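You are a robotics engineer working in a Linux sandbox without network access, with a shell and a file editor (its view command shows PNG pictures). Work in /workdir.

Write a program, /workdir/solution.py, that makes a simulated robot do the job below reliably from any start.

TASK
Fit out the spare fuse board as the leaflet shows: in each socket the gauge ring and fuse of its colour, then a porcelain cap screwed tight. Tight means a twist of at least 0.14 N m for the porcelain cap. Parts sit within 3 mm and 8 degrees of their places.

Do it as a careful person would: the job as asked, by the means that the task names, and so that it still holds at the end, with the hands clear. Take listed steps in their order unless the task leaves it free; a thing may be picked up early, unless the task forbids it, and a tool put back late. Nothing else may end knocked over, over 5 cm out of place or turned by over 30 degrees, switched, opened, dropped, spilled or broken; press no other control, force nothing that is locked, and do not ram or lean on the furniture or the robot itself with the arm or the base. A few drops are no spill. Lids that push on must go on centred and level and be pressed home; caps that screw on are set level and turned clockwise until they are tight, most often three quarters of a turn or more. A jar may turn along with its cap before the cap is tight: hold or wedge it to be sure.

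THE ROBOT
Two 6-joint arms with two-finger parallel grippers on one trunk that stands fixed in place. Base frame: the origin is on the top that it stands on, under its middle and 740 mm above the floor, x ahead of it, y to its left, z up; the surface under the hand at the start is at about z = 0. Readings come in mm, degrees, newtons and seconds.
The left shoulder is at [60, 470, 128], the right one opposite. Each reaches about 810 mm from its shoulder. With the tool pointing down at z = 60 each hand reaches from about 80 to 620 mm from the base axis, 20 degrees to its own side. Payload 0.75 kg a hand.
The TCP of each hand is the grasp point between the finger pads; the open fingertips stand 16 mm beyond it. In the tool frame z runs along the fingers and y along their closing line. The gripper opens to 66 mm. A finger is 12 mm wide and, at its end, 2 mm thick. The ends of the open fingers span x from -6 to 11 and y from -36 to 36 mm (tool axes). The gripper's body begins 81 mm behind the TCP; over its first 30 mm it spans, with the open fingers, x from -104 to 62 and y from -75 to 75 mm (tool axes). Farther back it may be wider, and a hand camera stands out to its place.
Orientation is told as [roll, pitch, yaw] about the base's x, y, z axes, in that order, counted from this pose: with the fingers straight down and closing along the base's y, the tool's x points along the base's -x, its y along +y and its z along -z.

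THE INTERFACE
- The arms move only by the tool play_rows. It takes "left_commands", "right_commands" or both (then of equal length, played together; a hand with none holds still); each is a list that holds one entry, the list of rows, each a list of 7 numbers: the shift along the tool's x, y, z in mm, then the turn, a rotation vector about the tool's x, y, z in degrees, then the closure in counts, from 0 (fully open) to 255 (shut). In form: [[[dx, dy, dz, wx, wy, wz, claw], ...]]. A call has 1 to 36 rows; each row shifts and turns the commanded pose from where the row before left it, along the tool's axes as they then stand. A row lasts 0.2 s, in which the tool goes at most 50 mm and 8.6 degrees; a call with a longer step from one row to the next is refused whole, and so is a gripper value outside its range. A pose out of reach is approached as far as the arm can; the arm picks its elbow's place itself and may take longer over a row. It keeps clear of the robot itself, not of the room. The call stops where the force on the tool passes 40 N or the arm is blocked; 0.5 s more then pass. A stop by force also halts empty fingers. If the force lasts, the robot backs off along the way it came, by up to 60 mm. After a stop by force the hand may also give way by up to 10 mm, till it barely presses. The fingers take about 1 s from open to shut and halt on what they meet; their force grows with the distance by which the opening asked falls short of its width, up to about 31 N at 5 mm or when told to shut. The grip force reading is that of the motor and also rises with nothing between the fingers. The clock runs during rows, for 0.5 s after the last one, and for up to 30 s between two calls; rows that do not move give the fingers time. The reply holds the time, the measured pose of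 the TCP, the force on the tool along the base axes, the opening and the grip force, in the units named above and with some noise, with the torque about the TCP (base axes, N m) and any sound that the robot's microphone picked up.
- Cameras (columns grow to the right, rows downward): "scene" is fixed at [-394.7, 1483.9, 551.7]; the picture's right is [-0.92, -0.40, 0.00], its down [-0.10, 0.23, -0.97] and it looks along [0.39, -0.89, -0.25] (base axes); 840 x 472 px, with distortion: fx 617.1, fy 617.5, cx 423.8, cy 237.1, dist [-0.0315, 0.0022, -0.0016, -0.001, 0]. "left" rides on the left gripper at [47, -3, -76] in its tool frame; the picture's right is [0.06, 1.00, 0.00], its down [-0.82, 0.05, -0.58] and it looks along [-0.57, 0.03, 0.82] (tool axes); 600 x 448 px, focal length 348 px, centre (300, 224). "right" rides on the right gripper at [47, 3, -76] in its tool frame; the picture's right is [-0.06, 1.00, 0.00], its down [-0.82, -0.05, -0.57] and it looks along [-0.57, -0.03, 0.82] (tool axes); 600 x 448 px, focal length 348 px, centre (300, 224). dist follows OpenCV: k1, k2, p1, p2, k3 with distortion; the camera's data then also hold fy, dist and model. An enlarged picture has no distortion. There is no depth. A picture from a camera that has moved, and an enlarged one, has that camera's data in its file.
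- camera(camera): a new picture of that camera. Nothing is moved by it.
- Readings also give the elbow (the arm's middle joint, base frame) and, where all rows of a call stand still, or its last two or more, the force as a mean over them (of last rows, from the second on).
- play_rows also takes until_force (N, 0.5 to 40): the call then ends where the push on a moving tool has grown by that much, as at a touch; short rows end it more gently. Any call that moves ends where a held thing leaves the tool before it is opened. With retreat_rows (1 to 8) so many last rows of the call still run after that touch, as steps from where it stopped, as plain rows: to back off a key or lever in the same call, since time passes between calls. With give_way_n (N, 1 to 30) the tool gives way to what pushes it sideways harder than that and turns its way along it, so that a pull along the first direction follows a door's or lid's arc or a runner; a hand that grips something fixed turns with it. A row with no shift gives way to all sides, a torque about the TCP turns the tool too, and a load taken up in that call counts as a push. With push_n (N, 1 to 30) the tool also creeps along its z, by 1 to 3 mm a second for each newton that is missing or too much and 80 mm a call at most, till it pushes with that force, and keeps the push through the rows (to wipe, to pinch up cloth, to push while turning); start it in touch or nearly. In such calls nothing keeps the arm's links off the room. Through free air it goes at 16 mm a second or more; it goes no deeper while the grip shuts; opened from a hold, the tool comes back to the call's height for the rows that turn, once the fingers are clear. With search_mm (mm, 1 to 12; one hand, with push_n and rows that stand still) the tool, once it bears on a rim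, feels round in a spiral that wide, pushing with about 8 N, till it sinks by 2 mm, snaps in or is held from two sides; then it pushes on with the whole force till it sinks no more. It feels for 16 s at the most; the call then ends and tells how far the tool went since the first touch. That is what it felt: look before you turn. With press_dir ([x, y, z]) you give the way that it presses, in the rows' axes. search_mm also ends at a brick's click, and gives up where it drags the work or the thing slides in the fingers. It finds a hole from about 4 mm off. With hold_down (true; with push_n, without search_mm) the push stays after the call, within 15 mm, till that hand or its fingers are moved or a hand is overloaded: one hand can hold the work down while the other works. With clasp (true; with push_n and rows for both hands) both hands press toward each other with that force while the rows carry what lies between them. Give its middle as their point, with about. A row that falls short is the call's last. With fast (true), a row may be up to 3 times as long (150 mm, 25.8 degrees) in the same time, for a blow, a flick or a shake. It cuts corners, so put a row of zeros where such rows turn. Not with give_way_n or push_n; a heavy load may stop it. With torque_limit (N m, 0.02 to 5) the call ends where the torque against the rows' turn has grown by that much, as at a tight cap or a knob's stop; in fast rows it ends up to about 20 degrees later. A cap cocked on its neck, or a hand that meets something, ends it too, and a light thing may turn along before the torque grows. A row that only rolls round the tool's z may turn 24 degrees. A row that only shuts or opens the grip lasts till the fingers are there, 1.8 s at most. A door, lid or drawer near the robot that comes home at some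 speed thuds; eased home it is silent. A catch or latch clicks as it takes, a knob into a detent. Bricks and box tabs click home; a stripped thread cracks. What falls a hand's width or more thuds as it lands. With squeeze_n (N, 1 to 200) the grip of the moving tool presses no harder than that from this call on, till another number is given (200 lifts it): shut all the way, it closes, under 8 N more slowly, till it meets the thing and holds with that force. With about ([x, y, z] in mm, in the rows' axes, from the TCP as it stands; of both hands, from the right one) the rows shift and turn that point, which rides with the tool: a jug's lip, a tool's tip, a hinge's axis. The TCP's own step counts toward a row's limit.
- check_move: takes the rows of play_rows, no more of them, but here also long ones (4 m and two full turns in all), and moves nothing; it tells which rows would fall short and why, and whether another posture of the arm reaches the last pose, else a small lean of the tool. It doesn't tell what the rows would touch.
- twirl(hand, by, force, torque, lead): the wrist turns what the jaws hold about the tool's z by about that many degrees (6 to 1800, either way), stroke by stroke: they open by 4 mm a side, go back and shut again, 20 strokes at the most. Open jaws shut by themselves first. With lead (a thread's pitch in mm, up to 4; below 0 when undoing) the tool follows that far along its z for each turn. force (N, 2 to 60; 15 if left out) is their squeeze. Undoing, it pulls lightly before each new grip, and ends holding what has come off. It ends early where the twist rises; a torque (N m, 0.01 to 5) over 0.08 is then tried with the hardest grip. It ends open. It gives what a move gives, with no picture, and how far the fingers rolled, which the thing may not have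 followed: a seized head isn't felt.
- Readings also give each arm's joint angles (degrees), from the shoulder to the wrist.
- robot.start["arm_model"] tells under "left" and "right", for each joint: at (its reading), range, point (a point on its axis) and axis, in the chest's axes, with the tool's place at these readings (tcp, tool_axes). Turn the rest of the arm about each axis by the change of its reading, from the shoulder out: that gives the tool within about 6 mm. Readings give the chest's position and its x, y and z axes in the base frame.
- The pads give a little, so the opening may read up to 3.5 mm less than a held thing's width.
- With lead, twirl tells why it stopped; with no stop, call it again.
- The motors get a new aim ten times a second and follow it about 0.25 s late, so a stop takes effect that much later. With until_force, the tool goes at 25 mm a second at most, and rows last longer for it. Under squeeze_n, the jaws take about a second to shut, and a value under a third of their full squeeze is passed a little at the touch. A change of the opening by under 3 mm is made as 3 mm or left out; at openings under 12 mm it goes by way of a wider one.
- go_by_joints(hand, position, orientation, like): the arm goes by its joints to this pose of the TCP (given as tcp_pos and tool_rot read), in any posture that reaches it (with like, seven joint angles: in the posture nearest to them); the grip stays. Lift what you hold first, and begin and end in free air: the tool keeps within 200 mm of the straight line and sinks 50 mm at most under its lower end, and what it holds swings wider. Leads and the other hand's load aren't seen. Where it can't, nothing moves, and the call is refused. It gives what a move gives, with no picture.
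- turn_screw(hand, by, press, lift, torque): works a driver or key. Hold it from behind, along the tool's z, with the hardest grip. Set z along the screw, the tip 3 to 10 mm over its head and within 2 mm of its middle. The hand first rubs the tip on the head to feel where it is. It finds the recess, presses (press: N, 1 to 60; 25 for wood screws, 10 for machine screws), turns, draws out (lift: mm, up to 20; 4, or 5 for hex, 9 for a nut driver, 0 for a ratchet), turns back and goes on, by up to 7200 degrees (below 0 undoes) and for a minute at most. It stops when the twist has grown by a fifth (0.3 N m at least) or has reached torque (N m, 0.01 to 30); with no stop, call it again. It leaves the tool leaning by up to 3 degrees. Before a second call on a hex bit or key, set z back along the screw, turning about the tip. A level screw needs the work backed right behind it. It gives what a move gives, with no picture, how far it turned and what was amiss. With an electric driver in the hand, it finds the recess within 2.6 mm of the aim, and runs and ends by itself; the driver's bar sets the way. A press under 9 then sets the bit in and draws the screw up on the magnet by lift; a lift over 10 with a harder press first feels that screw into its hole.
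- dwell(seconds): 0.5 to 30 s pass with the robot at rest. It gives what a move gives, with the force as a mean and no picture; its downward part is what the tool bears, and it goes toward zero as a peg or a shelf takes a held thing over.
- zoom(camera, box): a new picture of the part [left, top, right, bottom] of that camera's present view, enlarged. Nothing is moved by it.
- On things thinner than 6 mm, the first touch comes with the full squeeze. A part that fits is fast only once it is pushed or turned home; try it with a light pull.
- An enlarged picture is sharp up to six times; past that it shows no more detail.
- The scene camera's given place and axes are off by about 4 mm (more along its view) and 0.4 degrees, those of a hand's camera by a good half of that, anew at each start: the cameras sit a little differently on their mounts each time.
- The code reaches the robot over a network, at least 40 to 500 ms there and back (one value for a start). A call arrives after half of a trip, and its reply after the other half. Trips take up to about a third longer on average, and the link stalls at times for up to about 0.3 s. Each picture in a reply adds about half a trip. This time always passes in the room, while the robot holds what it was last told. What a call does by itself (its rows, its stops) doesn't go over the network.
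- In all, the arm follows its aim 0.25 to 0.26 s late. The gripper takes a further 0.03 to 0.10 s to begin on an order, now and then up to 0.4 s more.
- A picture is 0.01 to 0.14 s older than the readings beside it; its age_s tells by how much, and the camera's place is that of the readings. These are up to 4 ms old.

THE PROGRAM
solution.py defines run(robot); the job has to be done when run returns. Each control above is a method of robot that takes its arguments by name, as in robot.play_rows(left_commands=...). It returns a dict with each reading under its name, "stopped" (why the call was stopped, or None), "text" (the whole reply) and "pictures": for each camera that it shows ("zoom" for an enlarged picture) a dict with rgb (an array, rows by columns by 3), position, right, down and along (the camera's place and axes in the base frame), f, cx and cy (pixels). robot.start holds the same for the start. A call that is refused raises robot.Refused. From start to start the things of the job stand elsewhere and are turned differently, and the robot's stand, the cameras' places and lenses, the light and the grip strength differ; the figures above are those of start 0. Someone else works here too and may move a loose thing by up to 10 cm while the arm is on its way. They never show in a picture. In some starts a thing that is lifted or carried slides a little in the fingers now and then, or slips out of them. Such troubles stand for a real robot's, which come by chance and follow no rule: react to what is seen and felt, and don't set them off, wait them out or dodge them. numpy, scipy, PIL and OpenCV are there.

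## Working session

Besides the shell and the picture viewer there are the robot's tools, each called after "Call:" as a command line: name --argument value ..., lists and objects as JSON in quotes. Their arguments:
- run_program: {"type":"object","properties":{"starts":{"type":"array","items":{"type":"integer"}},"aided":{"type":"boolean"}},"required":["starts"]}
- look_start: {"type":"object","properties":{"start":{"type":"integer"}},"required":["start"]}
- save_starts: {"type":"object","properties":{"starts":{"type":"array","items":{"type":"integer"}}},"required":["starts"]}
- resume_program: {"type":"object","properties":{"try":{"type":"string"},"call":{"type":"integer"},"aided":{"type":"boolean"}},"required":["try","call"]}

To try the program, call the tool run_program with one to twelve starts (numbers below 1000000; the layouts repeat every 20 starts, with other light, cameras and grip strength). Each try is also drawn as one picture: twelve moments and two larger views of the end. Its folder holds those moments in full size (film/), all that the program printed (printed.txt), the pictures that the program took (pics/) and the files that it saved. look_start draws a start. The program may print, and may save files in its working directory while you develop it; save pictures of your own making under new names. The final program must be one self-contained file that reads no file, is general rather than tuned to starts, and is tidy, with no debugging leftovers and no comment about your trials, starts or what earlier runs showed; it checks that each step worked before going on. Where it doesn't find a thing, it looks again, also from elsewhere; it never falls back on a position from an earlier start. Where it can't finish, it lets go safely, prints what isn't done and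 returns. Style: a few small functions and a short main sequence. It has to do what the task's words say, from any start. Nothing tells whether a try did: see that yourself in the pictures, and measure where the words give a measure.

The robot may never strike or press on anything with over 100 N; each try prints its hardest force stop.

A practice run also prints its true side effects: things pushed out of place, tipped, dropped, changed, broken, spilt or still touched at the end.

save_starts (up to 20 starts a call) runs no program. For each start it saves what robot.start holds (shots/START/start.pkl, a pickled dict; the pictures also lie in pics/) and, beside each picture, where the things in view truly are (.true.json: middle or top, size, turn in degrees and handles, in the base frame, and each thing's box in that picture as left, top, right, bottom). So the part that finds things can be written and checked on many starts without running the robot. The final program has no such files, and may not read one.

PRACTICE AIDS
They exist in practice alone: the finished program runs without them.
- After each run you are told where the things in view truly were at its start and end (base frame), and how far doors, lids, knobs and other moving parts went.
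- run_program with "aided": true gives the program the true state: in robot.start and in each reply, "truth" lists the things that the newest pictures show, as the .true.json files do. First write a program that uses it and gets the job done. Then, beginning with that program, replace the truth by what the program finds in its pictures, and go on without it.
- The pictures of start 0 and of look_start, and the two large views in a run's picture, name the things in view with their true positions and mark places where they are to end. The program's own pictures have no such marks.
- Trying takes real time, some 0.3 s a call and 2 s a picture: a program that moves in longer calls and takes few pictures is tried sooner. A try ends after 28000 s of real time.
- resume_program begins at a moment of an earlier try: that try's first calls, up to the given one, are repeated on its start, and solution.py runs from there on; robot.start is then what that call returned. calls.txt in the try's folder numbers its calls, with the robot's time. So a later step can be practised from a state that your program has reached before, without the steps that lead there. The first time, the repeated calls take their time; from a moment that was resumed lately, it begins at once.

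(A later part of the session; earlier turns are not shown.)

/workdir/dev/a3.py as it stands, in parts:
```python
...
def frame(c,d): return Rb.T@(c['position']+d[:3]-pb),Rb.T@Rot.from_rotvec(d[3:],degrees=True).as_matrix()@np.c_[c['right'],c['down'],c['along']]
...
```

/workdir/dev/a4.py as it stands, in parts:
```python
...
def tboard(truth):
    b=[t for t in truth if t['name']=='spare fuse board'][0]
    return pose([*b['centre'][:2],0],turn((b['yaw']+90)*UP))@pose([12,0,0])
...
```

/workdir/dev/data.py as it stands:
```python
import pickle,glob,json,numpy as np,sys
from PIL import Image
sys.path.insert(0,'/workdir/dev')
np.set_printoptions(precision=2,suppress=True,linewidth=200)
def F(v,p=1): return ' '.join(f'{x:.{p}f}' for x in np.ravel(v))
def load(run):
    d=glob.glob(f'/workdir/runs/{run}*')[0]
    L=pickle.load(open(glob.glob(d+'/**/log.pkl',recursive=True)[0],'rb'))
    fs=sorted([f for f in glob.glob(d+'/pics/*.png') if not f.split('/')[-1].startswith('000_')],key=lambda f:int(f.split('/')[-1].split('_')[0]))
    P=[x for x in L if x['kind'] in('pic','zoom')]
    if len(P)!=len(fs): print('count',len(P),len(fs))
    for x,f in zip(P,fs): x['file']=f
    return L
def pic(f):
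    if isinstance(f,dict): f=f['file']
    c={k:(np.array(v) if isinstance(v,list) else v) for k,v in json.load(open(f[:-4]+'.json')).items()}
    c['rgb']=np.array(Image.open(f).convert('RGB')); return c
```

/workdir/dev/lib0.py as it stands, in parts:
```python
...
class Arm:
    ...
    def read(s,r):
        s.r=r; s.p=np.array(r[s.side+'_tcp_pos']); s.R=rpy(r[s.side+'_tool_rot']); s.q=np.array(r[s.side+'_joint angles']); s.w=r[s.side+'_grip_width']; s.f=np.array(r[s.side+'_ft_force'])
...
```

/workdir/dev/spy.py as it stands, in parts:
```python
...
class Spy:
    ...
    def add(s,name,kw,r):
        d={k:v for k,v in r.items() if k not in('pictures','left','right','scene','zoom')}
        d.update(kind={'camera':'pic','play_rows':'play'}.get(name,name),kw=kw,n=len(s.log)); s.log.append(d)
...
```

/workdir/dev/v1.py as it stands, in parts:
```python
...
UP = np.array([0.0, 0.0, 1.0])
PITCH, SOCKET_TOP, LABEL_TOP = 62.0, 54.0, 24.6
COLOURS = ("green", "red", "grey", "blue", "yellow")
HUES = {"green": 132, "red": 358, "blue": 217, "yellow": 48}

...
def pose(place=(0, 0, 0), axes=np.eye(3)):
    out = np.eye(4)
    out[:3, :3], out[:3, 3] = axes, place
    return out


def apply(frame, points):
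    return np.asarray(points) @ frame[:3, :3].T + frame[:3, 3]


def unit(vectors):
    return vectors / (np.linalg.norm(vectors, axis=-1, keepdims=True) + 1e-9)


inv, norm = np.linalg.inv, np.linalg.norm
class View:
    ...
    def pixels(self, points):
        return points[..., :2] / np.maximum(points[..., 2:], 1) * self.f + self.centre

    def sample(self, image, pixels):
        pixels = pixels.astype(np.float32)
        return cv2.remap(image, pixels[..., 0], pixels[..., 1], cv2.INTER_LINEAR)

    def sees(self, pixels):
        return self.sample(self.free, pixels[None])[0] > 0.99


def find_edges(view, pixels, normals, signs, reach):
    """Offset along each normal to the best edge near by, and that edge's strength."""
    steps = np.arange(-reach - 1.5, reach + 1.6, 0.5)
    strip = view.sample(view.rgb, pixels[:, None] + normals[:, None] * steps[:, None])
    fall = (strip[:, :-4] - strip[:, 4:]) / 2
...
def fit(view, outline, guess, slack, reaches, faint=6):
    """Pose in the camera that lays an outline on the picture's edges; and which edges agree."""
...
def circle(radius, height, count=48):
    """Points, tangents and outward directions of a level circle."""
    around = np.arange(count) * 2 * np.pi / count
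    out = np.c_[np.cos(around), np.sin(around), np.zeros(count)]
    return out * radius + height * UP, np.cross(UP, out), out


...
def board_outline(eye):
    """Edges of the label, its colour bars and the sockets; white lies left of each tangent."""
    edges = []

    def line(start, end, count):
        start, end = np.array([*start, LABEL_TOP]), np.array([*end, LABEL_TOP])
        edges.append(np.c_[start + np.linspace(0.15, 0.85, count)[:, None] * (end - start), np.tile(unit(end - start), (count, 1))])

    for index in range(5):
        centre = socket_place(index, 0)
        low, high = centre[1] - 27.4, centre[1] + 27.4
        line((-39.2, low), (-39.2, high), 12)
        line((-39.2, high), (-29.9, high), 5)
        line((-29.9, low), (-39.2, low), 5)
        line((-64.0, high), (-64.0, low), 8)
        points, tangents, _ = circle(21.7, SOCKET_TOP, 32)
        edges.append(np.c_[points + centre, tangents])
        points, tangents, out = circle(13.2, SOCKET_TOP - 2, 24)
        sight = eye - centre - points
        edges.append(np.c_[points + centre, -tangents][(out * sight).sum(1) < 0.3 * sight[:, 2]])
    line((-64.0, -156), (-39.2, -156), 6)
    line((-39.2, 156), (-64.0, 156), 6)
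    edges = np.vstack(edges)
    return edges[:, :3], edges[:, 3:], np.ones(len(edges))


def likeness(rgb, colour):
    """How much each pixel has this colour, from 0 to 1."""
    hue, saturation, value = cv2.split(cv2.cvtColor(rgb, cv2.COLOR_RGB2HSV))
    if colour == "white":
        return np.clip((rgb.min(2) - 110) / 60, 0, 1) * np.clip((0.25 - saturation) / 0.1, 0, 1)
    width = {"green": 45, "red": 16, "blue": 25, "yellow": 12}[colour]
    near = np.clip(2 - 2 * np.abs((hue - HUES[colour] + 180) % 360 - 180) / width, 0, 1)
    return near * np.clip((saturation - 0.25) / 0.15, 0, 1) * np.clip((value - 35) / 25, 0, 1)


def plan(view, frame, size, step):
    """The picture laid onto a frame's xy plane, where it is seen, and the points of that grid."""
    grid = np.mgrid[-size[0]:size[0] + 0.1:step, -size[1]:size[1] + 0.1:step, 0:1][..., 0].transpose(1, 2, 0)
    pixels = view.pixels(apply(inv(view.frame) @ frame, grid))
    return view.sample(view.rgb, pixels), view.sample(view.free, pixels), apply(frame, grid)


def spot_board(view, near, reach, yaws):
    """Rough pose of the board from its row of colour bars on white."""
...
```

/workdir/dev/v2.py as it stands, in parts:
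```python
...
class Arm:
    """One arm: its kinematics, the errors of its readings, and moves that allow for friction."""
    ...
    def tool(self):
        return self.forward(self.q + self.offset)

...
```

View /workdir/dev/m.png

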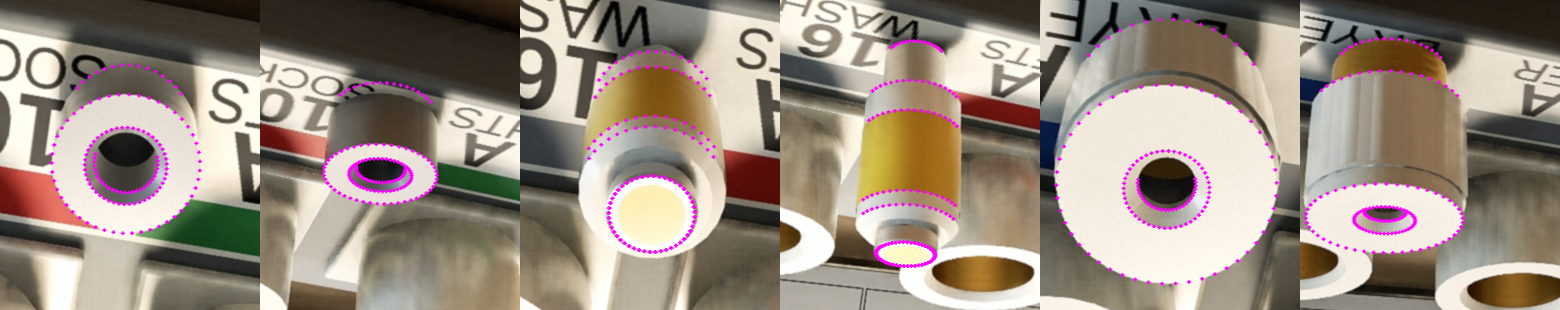

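```bash
cd /workdir/dev
python3 - <<'E'
s=open('v1.py').read()
s=s.replace('''    def sees(self, pixels):
        return self.sample(self.free, pixels[None])[0] > 0.99
''','''    def sees(self, pixels):
        return self.sample(self.free, pixels[None])[0] > 0.99

    def hide(self, polygon):
        polygon = [np.clip(polygon, -9999, 9999).round().astype(np.int32)]
        cv2.fillPoly(self.free, polygon, 0)
        cv2.polylines(self.free, polygon, True, 0, 8)
''')
s=s.replace('''        points, tangents, _ = circle(21.7''','''        corners = centre[:2] + HP * np.array([(-1, -1), (1, -1), (1, 1), (-1, 1)])
        for side in range(4):
            line(corners[side - 1], corners[side], 5, ZP)
        points, tangents, _ = circle(21.7''')
s=s.replace("def line(start, end, count):","def line(start, end, count, height=LABEL_TOP):").replace("np.array([*start, LABEL_TOP]), np.array([*end, LABEL_TOP])","np.array([*start, height]), np.array([*end, height])")
s=s.replace('"yellow": 48}','"yellow": 46}\nHP, ZP = 25, 30').replace('"yellow": 12}','"yellow": 15}').replace("(saturation - 0.25) / 0.15, 0, 1) * np.clip((value","(saturation - 0.3) / 0.15, 0, 1) * np.clip((value")
open('v1.py','w').write(s)
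E
cat > v3.py <<'E'


TIP = 16.1
FINGER = np.array([(13.1, 15.8, TIP - 30), (7.4, 1.6, TIP), (7.4, 0, TIP), (-2.6, 0, TIP), (-14.9, 3.4, TIP - 34)])


def finger(width, side):
    """Corners of a finger's silhouette in the tool frame."""
    return (FINGER + [0, width / 2, 0]) * [1, side, 1]


def finger_outline(width):
    edges = np.vstack([np.c_[start + np.linspace(0.15, 0.85, count)[:, None] * (end - start), np.tile(unit(end - start) * side, (count, 1))]
                       for side in (-1, 1)
                       for start, end, count in zip(finger(width, side), finger(width, side)[1:], (12, 3, 12, 12))])
    return edges[:, :3], edges[:, 3:], np.ones(len(edges))


class Part:
    """A ring, fuse or cap as a turned shape, standing on the origin of its frame."""

    def __init__(self, kind, colour=None):
        self.kind, self.colour = kind, colour
        pin = 3 + COLOURS.index(colour) if colour else 0
        # Circles: radius, height, the side of them that shows (1 near, -1 far, 0 all), and where white lies (1 above).
        if kind == "ring":
            self.radius, self.height, self.wall, self.paint = 12.5, 14.0, (0, 14), (2, 12)
            self.circles = [(12.5, 14, 0, 0), (pin + 1.95, 14, 0, 0), (pin + 0.4, 12.5, -1, 0), (12.5, 0, 1, 0)]
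        elif kind == "fuse":
            self.radius, self.height, self.wall, self.paint = 10.6, 49.0, (14, 43), (24, 38)
            self.circles = [(4.5, 49, 0, 0), (6, 48.8, 0, 0), (10.7, 40, 1, 1), (10.7, 21.5, 1, -1), (10.5, 14, 1, 0)]
        else:
            self.radius, self.height, self.wall, self.paint = 17.0, 38.0, (12, 34), (14, 32)
            self.circles = [(16.25, 38, 0, 0), (6.33, 38, 0, 0), (4.33, 36, 0, -1), (16.9, 12, 1, 0)]

    def __str__(self):
        return f"{self.colour or 'porcelain'} {self.kind}"

    def outline(self, eye):
        edges = []
        for radius, height, side, sign in self.circles:
            points, tangents, out = circle(radius, height, 48 if radius > 9 else 24)
            facing = (out * unit(eye - points)).sum(1)
            edges.append(np.c_[points, tangents, np.full(len(points), sign)][side * facing >= 0.12 * side])
        bearing, half = np.arctan2(eye[1], eye[0]), np.arccos(min(1, self.radius / (norm(eye[:2]) + 1e-6)))
        for around in (bearing - half, bearing + half):
            edges.append([[self.radius * np.cos(around), self.radius * np.sin(around), height, *UP, 0]
                          for height in np.arange(self.wall[0] + 2, self.wall[1], 3)])
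        edges = np.vstack(edges)
        return edges[:, :3], edges[:, 3:6], edges[:, 6]

    def hull(self, view, seen):
        points = np.vstack([circle(self.radius + 0.5, height, 16)[0] for height in (self.wall[0], self.height)])
        return cv2.convexHull(view.pixels(apply(seen, points)).astype(np.float32))[:, 0]

    def looks_right(self, view, seen):
        """Whether the paint, and the hole or dot in the top, are this part's."""
        def colours(points):
            return view.sample(view.rgb, view.pixels(apply(seen, points))[None])

        eye = inv(seen)[:3, 3]
        wall = np.vstack([circle(self.radius, height, 24)[0] for height in np.linspace(*self.paint, 4)])
        top = colours(circle(3 if self.kind == "fuse" else self.radius - 2.2, self.height, 24)[0])
        paint = np.hstack([top, colours(wall[wall[:, :2] @ unit(eye[:2]) > 0.7 * self.radius])])
        shares = {colour: likeness(paint, colour).mean() for colour in HUES}
        colour = max(shares, key=shares.get) if max(shares.values()) > 0.25 else "grey"
        hole = np.median(colours(circle(1.5, self.height - 1, 8)[0]).max(2)) / (np.median(top.max(2)) + 1)
        view.dbg2 = (max(shares.values()), hole, np.median(top[0], 0))  #D
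        return colour == (self.colour or "grey") and (hole > 0.8 if self.kind == "fuse" else hole < 0.6)


def round_tops(view, part, near, reach, count):
    """Places near a point where the picture shows circles like those on top of this part."""
    step = max(0.5, 1.2 * norm(view.frame[:3, 3] - near) / view.f)
    rgb, free, grid = plan(view, pose(near + part.height * UP), (reach + 20, reach + 20), step)
    slope = cv2.Sobel(np.sqrt(rgb), -1, 0, 1) + 1j * cv2.Sobel(np.sqrt(rgb), -1, 1, 0)
    way = (slope ** 2).sum(2) / ((np.abs(slope) ** 2).sum(2) + 8) * cv2.erode(free, np.ones((3, 3)))
    x, y = np.mgrid[-int(20 / step):int(20 / step) + 1, -int(20 / step):int(20 / step) + 1] * step
    rims = sum(np.exp(-((np.hypot(x, y) - radius) / 0.8) ** 2) / radius for radius, _, side, _ in part.circles if side == 0)
    kernel = rims / rims.sum() * np.exp(2j * np.arctan2(y, x))
    score = cv2.filter2D(way.real, -1, kernel.real) + cv2.filter2D(way.imag, -1, kernel.imag)
    peaks = (score == cv2.dilate(score, np.ones((11, 11)))) & (score > 0.15)
    return grid[peaks][np.argsort(-score[peaks])[:count]] - part.height * UP


def spot_part(view, part, near, reach):
    """Poses of upright parts of this sort near a point, the surest first."""
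    found = []
    for place in round_tops(view, part, near, reach, 4 + int(reach / 20)):
        seen, hits = fit(view, part.outline, inv(view.frame) @ pose(place), [2, 2, 2, 0.2, 0.2, 0.01], (3, 2, 2, 2))
        ok = part.looks_right(view, seen); view.cand.append((view.frame @ seen, hits, ok, view.dbg2))  #D
        if hits.sum() > 50 and hits.mean() > 0.55 and part.looks_right(view, seen):
            found.append((hits.sum(), view.frame @ seen))
    return [at for _, at in sorted(found, key=lambda item: -item[0])]


def hide_fingers(view, mount, width):
    for side in (-1, 1):
        corners = finger(width, side)
        corners = np.vstack([corners[0] + [0, side * 200, 0], corners, 2.1 * corners[-1] - 1.1 * corners[-2]])
        corners = np.vstack([corners, corners[-1] + [0, side * 200, 0]])
        view.hide(view.pixels(apply(inv(mount), corners)))
View.cand = []  #D
E
cat v1.py v2.py v3.py > core.py
cat > a15.py <<'E'
from data import *
from core import *
import core,types
from a4 import tboard
order=['green','red','grey','blue','yellow']; rows=[]; res=[]; FH=[]
for s in range(20):
    st=pickle.load(open(f'../shots/{s}/start.pkl','rb')); tr=json.load(open(f'../shots/{s}/pics/000_scene.true.json'))['things']; B=tboard(tr)
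    for cam in('left','right'):
        a=Arm(types.SimpleNamespace(start=st),cam); v=View(st['pictures'][cam])
        S,h=fit(v,lambda e:finger_outline(66),inv(a.mount),[3,3,3,.1,.1,.1],(20,14,10,6,4,3,2,1.5)); FH.append(h.mean()); a.mount=inv(S); v.frame=a.tool@a.mount; hide_fingers(v,a.mount,66)
        sc,B1=spot_board(v,pose([380,0,0]),130,range(-21,22,3))
        if sc>.3:
            S,h=fit(v,board_outline,inv(v.frame)@B1,[20,20,20,5,5,5],(8,6,4,3,2,1.5)); v.frame=B@inv(S)
            X,T,_=board_outline(inv(S)[:3,3]); u=v.pixels(apply(S,X)); k=v.sees(u)&(X[:,2]==core.ZP); X,T,u=X[k],T[k],u[k]; n=unit(v.pixels(apply(S,X+.1*T))-u)[:,::-1]*[-1,1]; o,g=find_edges(v,u,n,np.ones(len(u)),3)
            out=np.cross(T,UP); e=inv(S)[:3,3]-X; res+=list(np.c_[(out*e).sum(1)/e[:,2],o*apply(S,X)[:,2]/v.f][g>6])
        for kind,nm in(('ring','gauge ring'),('fuse','fuse cartridge'),('cap','porcelain cap')):
            T=[t for t in tr if t['name']==nm]
            for i,c in enumerate(order if kind!='cap' else [None]):
                part=Part(kind,c); v.cand=[]; spot_part(v,part,np.array([*(v.frame[:2,3]+[100,0]),6]),220)
                TT=T if kind=='cap' else [T[i]]; got=set()
                for W,h,ok,dbg in v.cand:
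                    d=[norm(W[:2,3]-t['centre'][:2]) for t in TT]; true=min(d)<(9 if sc>.3 else 25)
                    if true: got.add(int(np.argmin(d)))
                    if true or (ok and h.mean()>.4 and h.sum()>35): rows.append((kind,true,ok,h.mean(),h.sum(),s,cam,c,F(W[:3,3],0),F(dbg[:2],2),F(dbg[2],0)))
                for j,t in enumerate(TT):
                    if j not in got and v.sees(v.pixels(apply(inv(v.frame),circle(part.radius,0,8)[0]+[*t['centre'][:2],t['foot_top_z'][1]]))).all(): print('missed',s,cam,kind,c)
print('finger hits',F(sorted(FH)[:8],2)); res=np.array(res)
for a,b in((-2,-.5),(-.5,-.2),(-.2,.1),(.1,.3),(.3,.5),(.5,2)): k=(res[:,0]>a)&(res[:,0]<b); print('plinth',a,b,k.sum(),F(np.percentile(res[k,1],[25,50,75]),2))
for kind in('ring','fuse','cap'):
    T=sorted([r for r in rows if r[0]==kind and r[1]],key=lambda r:(r[2],r[3])); print(kind,len(T),'median',F(np.median([r[3] for r in T]),2))
    for r in T[:7]: print('  T',r[2],F(r[3],2),*r[4:])
    for r in sorted([r for r in rows if r[0]==kind and not r[1]],key=lambda r:-r[3])[:5]: print('  F',F(r[3],2),*r[4:])
E
time python3 a15.py
```

```text
missed 2 left fuse blue
missed 15 left fuse grey
missed 18 left ring red
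missed 18 left ring blue
finger hits 0.00 0.01 0.01 0.03 0.04 0.04 0.04 0.04
plinth -2 -0.5 112 -0.89 -0.63 -0.30
plinth -0.5 -0.2 279 -0.23 0.04 0.78
plinth -0.2 0.1 335 0.11 0.44 0.78
plinth 0.1 0.3 394 0.96 1.30 1.49
plinth 0.3 0.5 464 1.38 1.63 1.86
plinth 0.5 2 129 1.41 1.84 2.17
ring 67 median 0.84
  T True 0.65 72 15 left yellow 306 239 7 0.88 0.11 223 211 110
  T True 0.70 80 9 left red 347 341 4 0.88 0.13 187 61 52
  T True 0.73 81 13 left yellow 331 262 7 1.00 0.09 224 199 89
  T True 0.73 80 12 left yellow 305 239 6 1.00 0.11 230 206 84
  T True 0.73 80 16 left yellow 327 327 6 1.00 0.07 202 182 77
  T True 0.75 85 0 left grey 319 287 5 0.00 0.12 169 168 173
  T True 0.75 83 6 left yellow 303 239 6 1.00 0.13 242 214 104
  F 0.54 61 3 left grey 439 172 6 0.01 0.40 192 191 187
  F 0.50 56 8 right grey 341 41 6 0.00 0.53 188 193 195
  F 0.45 40 5 left grey 430 -75 6 0.07 0.43 46 27 7
  F 0.45 51 16 left grey 372 108 6 0.01 0.29 50 43 35
  F 0.45 50 2 left grey 413 183 6 0.08 0.48 75 60 43
fuse 39 median 0.77
  T False 0.13 15 7 left yellow 417 438 6 0.21 1.01 201 161 107
  T False 0.17 19 7 left red 434 306 6 0.03 0.95 98 61 39
  T False 0.21 25 7 left yellow 429 456 6 0.15 0.94 96 77 63
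  T False 0.68 86 18 left blue 434 348 5 0.02 0.99 135 150 188
  T False 0.73 90 13 left red 417 244 5 0.16 0.99 207 143 125
  T False 0.74 84 7 left blue 448 342 6 0.16 1.02 138 166 211
  T False 0.77 95 13 left blue 415 287 5 0.10 1.00 119 133 170
  F 0.81 100 3 left grey 454 297 5 0.15 1.03 244 175 156
  F 0.80 99 6 left grey 389 217 5 0.07 1.02 231 169 152
  F 0.80 101 17 left grey 440 209 5 0.21 1.01 142 168 209
  F 0.77 96 17 left grey 440 166 6 0.15 1.00 223 183 177
  F 0.77 88 7 left grey 444 387 7 0.18 1.01 137 192 147
cap 13 median 0.77
  T False 0.09 11 18 right None 424 -355 6 0.00 1.29 182 175 155
  T False 0.28 36 18 right None 429 -345 5 0.00 1.05 231 233 229
  T True 0.40 51 18 right None 436 -334 6 0.00 0.04 245 245 240
  T True 0.66 86 10 right None 360 -276 6 0.00 0.11 254 254 253
  T True 0.70 91 5 right None 400 -331 6 0.00 0.05 202 202 194
  T True 0.75 52 1 right None 423 -319 7 0.00 0.06 252 249 238
  T True 0.77 88 5 right None 335 -389 5 0.00 0.04 210 209 203
  F 0.50 64 3 left None 429 175 6 0.02 0.46 166 157 138
  F 0.48 63 12 left None 569 81 6 0.03 0.60 206 196 187
  F 0.48 58 12 left None 302 235 6 0.10 0.17 150 127 93
  F 0.46 60 6 left None 560 102 6 0.04 0.48 157 149 140
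  F 0.46 59 16 left None 328 442 6 0.09 0.17 144 102 85
real	1m35.188s
user	1m33.216s
sys	0m1.877s
```

```bash
cd /workdir; ls -la . dev runs
```

```text
.:
total 44
drwxr-xr-x  7 agent agent  4096 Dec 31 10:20 .
drwxr-xr-x 22 root  root   4096 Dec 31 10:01 ..
drwxr-xr-x  2 agent agent  4096 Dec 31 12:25 dev
drwxr-xr-x  2 agent agent  4096 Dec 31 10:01 pics
drwxr-xr-x  8 agent agent  4096 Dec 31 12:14 runs
drwxr-xr-x 22 agent agent  4096 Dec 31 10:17 shots
-rw-r--r--  1 agent agent 16212 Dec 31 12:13 solution.py
drwxr-xr-x  3 agent agent  4096 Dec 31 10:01 start0

dev:
total 17612
drwxr-xr-x 2 agent agent    4096 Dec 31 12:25 .
drwxr-xr-x 7 agent agent    4096 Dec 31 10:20 ..
-rw-r--r-- 1 agent agent     877 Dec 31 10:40 a1.py
-rw-r--r-- 1 agent agent    3009 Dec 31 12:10 a10.py
-rw-r--r-- 1 agent agent     995 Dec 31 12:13 a11.py
-rw-r--r-- 1 agent agent     951 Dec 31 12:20 a12.py
-rw-r--r-- 1 agent agent    2476 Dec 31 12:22 a13.py
-rw-r--r-- 1 agent agent    1966 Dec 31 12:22 a14.py
-rw-r--r-- 1 agent agent    2659 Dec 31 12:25 a15.py
-rw-r--r-- 1 agent agent    1548 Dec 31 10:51 a2.py
-rw-r--r-- 1 agent agent    3680 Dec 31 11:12 a3.py
-rw-r--r-- 1 agent agent    1240 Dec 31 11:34 a4.py
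-rw-r--r-- 1 agent agent    1380 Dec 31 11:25 a5.py
-rw-r--r-- 1 agent agent     750 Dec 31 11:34 a6.py
-rw-r--r-- 1 agent agent     551 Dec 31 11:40 a7.py
-rw-r--r-- 1 agent agent     704 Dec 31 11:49 a8.py
-rw-r--r-- 1 agent agent     506 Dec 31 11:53 a9.py
-rw-r--r-- 1 agent agent   19315 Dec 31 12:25 core.py
-rw-r--r-- 1 agent agent     876 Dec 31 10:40 data.py
-rw-r--r-- 1 agent agent     670 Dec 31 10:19 lay.py
-rw-r--r-- 1 agent agent    3403 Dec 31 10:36 lib0.py
-rw-r--r-- 1 agent agent  582856 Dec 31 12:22 m.png
-rw-r--r-- 1 agent agent 2518884 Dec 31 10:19 m_left0.png
-rw-r--r-- 1 agent agent 2586579 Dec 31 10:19 m_left1.png
-rw-r--r-- 1 agent agent 2453272 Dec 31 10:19 m_right0.png
-rw-r--r-- 1 agent agent 2450565 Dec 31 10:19 m_right1.png
-rw-r--r-- 1 agent agent 3657423 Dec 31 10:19 m_scene0.png
-rw-r--r-- 1 agent agent 3602896 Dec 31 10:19 m_scene1.png
-rw-r--r-- 1 agent agent     655 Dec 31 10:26 mont.py
-rw-r--r-- 1 agent agent     674 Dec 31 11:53 plot.py
-rw-r--r-- 1 agent agent     233 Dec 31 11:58 said.py
-rw-r--r-- 1 agent agent     636 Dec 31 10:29 show.py
-rw-r--r-- 1 agent agent     904 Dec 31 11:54 spy.py
-rw-r--r-- 1 agent agent     550 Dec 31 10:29 t1.py
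-rw-r--r-- 1 agent agent    1005 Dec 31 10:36 t2.py
-rw-r--r-- 1 agent agent    1463 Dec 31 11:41 t3.py
-rw-r--r-- 1 agent agent    2158 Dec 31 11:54 t4.py
-rw-r--r-- 1 agent agent    2274 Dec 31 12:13 t5.py
-rw-r--r-- 1 agent agent    8176 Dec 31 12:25 v1.py
-rw-r--r-- 1 agent agent    5259 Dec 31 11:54 v2.py
-rw-r--r-- 1 agent agent    5880 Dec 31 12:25 v3.py

runs:
total 32
drwxr-xr-x 8 agent agent 4096 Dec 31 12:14 .
drwxr-xr-x 7 agent agent 4096 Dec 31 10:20 ..
drwxr-xr-x 4 agent agent 4096 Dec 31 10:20 002_start5
drwxr-xr-x 4 agent agent 4096 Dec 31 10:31 003_start0
drwxr-xr-x 4 agent agent 4096 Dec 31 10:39 004_start2
drwxr-xr-x 4 agent agent 4096 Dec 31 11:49 005_start2
drwxr-xr-x 4 agent agent 4096 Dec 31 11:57 006_start2
drwxr-xr-x 4 agent agent 4096 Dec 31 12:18 007_start3
```

```bash
cd /workdir/dev; cat v1.py
```

```text
import cv2
import numpy as np
from scipy.spatial.transform import Rotation

UP = np.array([0.0, 0.0, 1.0])
PITCH, SOCKET_TOP, LABEL_TOP = 62.0, 54.0, 24.6
COLOURS = ("green", "red", "grey", "blue", "yellow")
HUES = {"green": 132, "red": 358, "blue": 217, "yellow": 46}
HP, ZP = 25, 30


def turn(vector):
    return Rotation.from_rotvec(vector, degrees=True).as_matrix()


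def angles(matrix):
    return Rotation.from_matrix(matrix).as_rotvec(degrees=True)


def pose(place=(0, 0, 0), axes=np.eye(3)):
    out = np.eye(4)
    out[:3, :3], out[:3, 3] = axes, place
    return out


def apply(frame, points):
    return np.asarray(points) @ frame[:3, :3].T + frame[:3, 3]


def unit(vectors):
    return vectors / (np.linalg.norm(vectors, axis=-1, keepdims=True) + 1e-9)


inv, norm = np.linalg.inv, np.linalg.norm


class View:
    def __init__(self, picture, frame=None):
        self.rgb = cv2.GaussianBlur(picture["rgb"].astype(np.float32), (0, 0), 0.8)
        self.f, self.centre = picture["f"], np.array([picture["cx"], picture["cy"]]) - 0.5
        self.read = pose(picture["position"], turn(angles(np.c_[picture["right"], picture["down"], picture["along"]])))
        self.frame = self.read if frame is None else frame
        self.free = np.zeros(self.rgb.shape[:2], np.float32)
        self.free[3:-3, 3:-3] = 1

    def pixels(self, points):
        return points[..., :2] / np.maximum(points[..., 2:], 1) * self.f + self.centre

    def sample(self, image, pixels):
        pixels = pixels.astype(np.float32)
        return cv2.remap(image, pixels[..., 0], pixels[..., 1], cv2.INTER_LINEAR)

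    def sees(self, pixels):
        return self.sample(self.free, pixels[None])[0] > 0.99

    def hide(self, polygon):
        polygon = [np.clip(polygon, -9999, 9999).round().astype(np.int32)]
        cv2.fillPoly(self.free, polygon, 0)
        cv2.polylines(self.free, polygon, True, 0, 8)


def find_edges(view, pixels, normals, signs, reach):
    """Offset along each normal to the best edge near by, and that edge's strength."""
    steps = np.arange(-reach - 1.5, reach + 1.6, 0.5)
    strip = view.sample(view.rgb, pixels[:, None] + normals[:, None] * steps[:, None])
    fall = (strip[:, :-4] - strip[:, 4:]) / 2
    white = strip.min(2)
    strength = np.where(signs[:, None] == 0, norm(fall, axis=2), signs[:, None] * (white[:, :-4] - white[:, 4:]) / 2)
    before, middle, after = strength[:, :-2], strength[:, 1:-1], strength[:, 2:]
    peaks = np.where((middle >= before) & (middle > after), np.maximum(middle, 0), 0)
    best = np.arange(len(pixels)), (np.sqrt(peaks) * np.exp(-0.5 * (steps[3:-3] / reach) ** 2)).argmax(1)
    shift = 0.25 * (before[best] - after[best]) / np.minimum(before[best] - 2 * middle[best] + after[best], -1e-3)
    return steps[3:-3][best[1]] + np.clip(shift, -0.25, 0.25), peaks[best]


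def fit(view, outline, guess, slack, reaches, faint=6):
    """Pose in the camera that lays an outline on the picture's edges; and which edges agree."""
    seen, spread = guess, 0.0
    for reach in reaches:
        points, tangents, signs = outline(inv(seen)[:3, 3])
        keep = view.sees(view.pixels(apply(seen, points)))
        if keep.sum() < 12:
            return seen, np.zeros(1, bool)
        points, tangents, signs = points[keep], tangents[keep], signs[keep]
        pixels = view.pixels(apply(seen, points))
        normals = unit(view.pixels(apply(seen, points + 0.1 * tangents)) - pixels)[:, ::-1] * [-1, 1]
        offsets, strength = find_edges(view, pixels, normals, signs, reach)
        found = pixels + normals * offsets[:, None]
        for _ in range(5):
            at = apply(seen, points)
            miss = ((found - view.pixels(at)) * normals).sum(1) - spread * signs
            pull = np.c_[normals, -(normals * at[:, :2]).sum(1) / at[:, 2]] * view.f / at[:, 2:] @ seen[:3, :3]
            slope = np.c_[pull, np.radians(np.cross(points, pull)), signs]
            weight = np.clip(strength / faint - 0.5, 0, 1) / (1 + (miss / (0.4 * reach)) ** 2) ** 2
            away = inv(seen) @ guess
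            stiff = (0.5 * reach / np.r_[slack, 0.1 * reach ** -0.5]) ** 2
            step = np.linalg.solve(slope.T * weight @ slope + np.diag(stiff),
                                   slope.T @ (weight * miss) + stiff * np.r_[away[:3, 3], angles(away[:3, :3]), -spread])
            seen, spread = seen @ pose(step[:3], turn(step[3:6])), spread + step[6]
        hits = (strength > faint) & (np.abs(miss) < 0.5 * reach)
    view.dbg = (pixels, found, hits, miss)
    return seen, hits


def circle(radius, height, count=48):
    """Points, tangents and outward directions of a level circle."""
    around = np.arange(count) * 2 * np.pi / count
    out = np.c_[np.cos(around), np.sin(around), np.zeros(count)]
    return out * radius + height * UP, np.cross(UP, out), out


def socket_place(index, height=SOCKET_TOP):
    return np.array([0, (2 - index) * PITCH, height])


def board_outline(eye):
    """Edges of the label, its colour bars and the sockets; white lies left of each tangent."""
    edges = []

    def line(start, end, count, height=LABEL_TOP):
        start, end = np.array([*start, height]), np.array([*end, height])
        edges.append(np.c_[start + np.linspace(0.15, 0.85, count)[:, None] * (end - start), np.tile(unit(end - start), (count, 1))])

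    for index in range(5):
        centre = socket_place(index, 0)
        low, high = centre[1] - 27.4, centre[1] + 27.4
        line((-39.2, low), (-39.2, high), 12)
        line((-39.2, high), (-29.9, high), 5)
        line((-29.9, low), (-39.2, low), 5)
        line((-64.0, high), (-64.0, low), 8)
        corners = centre[:2] + HP * np.array([(-1, -1), (1, -1), (1, 1), (-1, 1)])
        for side in range(4):
            line(corners[side - 1], corners[side], 5, ZP)
        points, tangents, _ = circle(21.7, SOCKET_TOP, 32)
        edges.append(np.c_[points + centre, tangents])
        points, tangents, out = circle(13.2, SOCKET_TOP - 2, 24)
        sight = eye - centre - points
        edges.append(np.c_[points + centre, -tangents][(out * sight).sum(1) < 0.3 * sight[:, 2]])
    line((-64.0, -156), (-39.2, -156), 6)
    line((-39.2, 156), (-64.0, 156), 6)
    edges = np.vstack(edges)
    return edges[:, :3], edges[:, 3:], np.ones(len(edges))


def likeness(rgb, colour):
    """How much each pixel has this colour, from 0 to 1."""
    hue, saturation, value = cv2.split(cv2.cvtColor(rgb, cv2.COLOR_RGB2HSV))
    if colour == "white":
        return np.clip((rgb.min(2) - 110) / 60, 0, 1) * np.clip((0.25 - saturation) / 0.1, 0, 1)
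    width = {"green": 45, "red": 16, "blue": 25, "yellow": 15}[colour]
    near = np.clip(2 - 2 * np.abs((hue - HUES[colour] + 180) % 360 - 180) / width, 0, 1)
    return near * np.clip((saturation - 0.3) / 0.15, 0, 1) * np.clip((value - 35) / 25, 0, 1)


def plan(view, frame, size, step):
    """The picture laid onto a frame's xy plane, where it is seen, and the points of that grid."""
    grid = np.mgrid[-size[0]:size[0] + 0.1:step, -size[1]:size[1] + 0.1:step, 0:1][..., 0].transpose(1, 2, 0)
    pixels = view.pixels(apply(inv(view.frame) @ frame, grid))
    return view.sample(view.rgb, pixels), view.sample(view.free, pixels), apply(frame, grid)


def spot_board(view, near, reach, yaws):
    """Rough pose of the board from its row of colour bars on white."""
    best = (0, None)
    for yaw in yaws:
        frame = near @ pose(LABEL_TOP * UP, turn(yaw * UP))
        rgb, free, grid = plan(view, frame, (reach + 70, reach + 160), 2)
        white = cv2.blur(likeness(rgb, "white") * free, (31, 11))
        score = 0
        for colour in HUES:
            like = likeness(rgb, colour) * free
            bar = np.maximum(cv2.blur(like, (27, 5)) - cv2.blur(like, (35, 17)), 0)
            shift = (COLOURS.index(colour) - 2) * 31
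            score = score + np.roll(bar, (17, shift), (0, 1)) * np.minimum(0.5 + np.roll(white, (26, shift), (0, 1)), 0.8)
        score, grid = score[35:-35, 80:-80], grid[35:-35, 80:-80]
        if score.max() > best[0]:
            best = score.max(), pose(grid.reshape(-1, 3)[score.argmax()] - LABEL_TOP * frame[:3, 2], frame[:3, :3])
    return best
```

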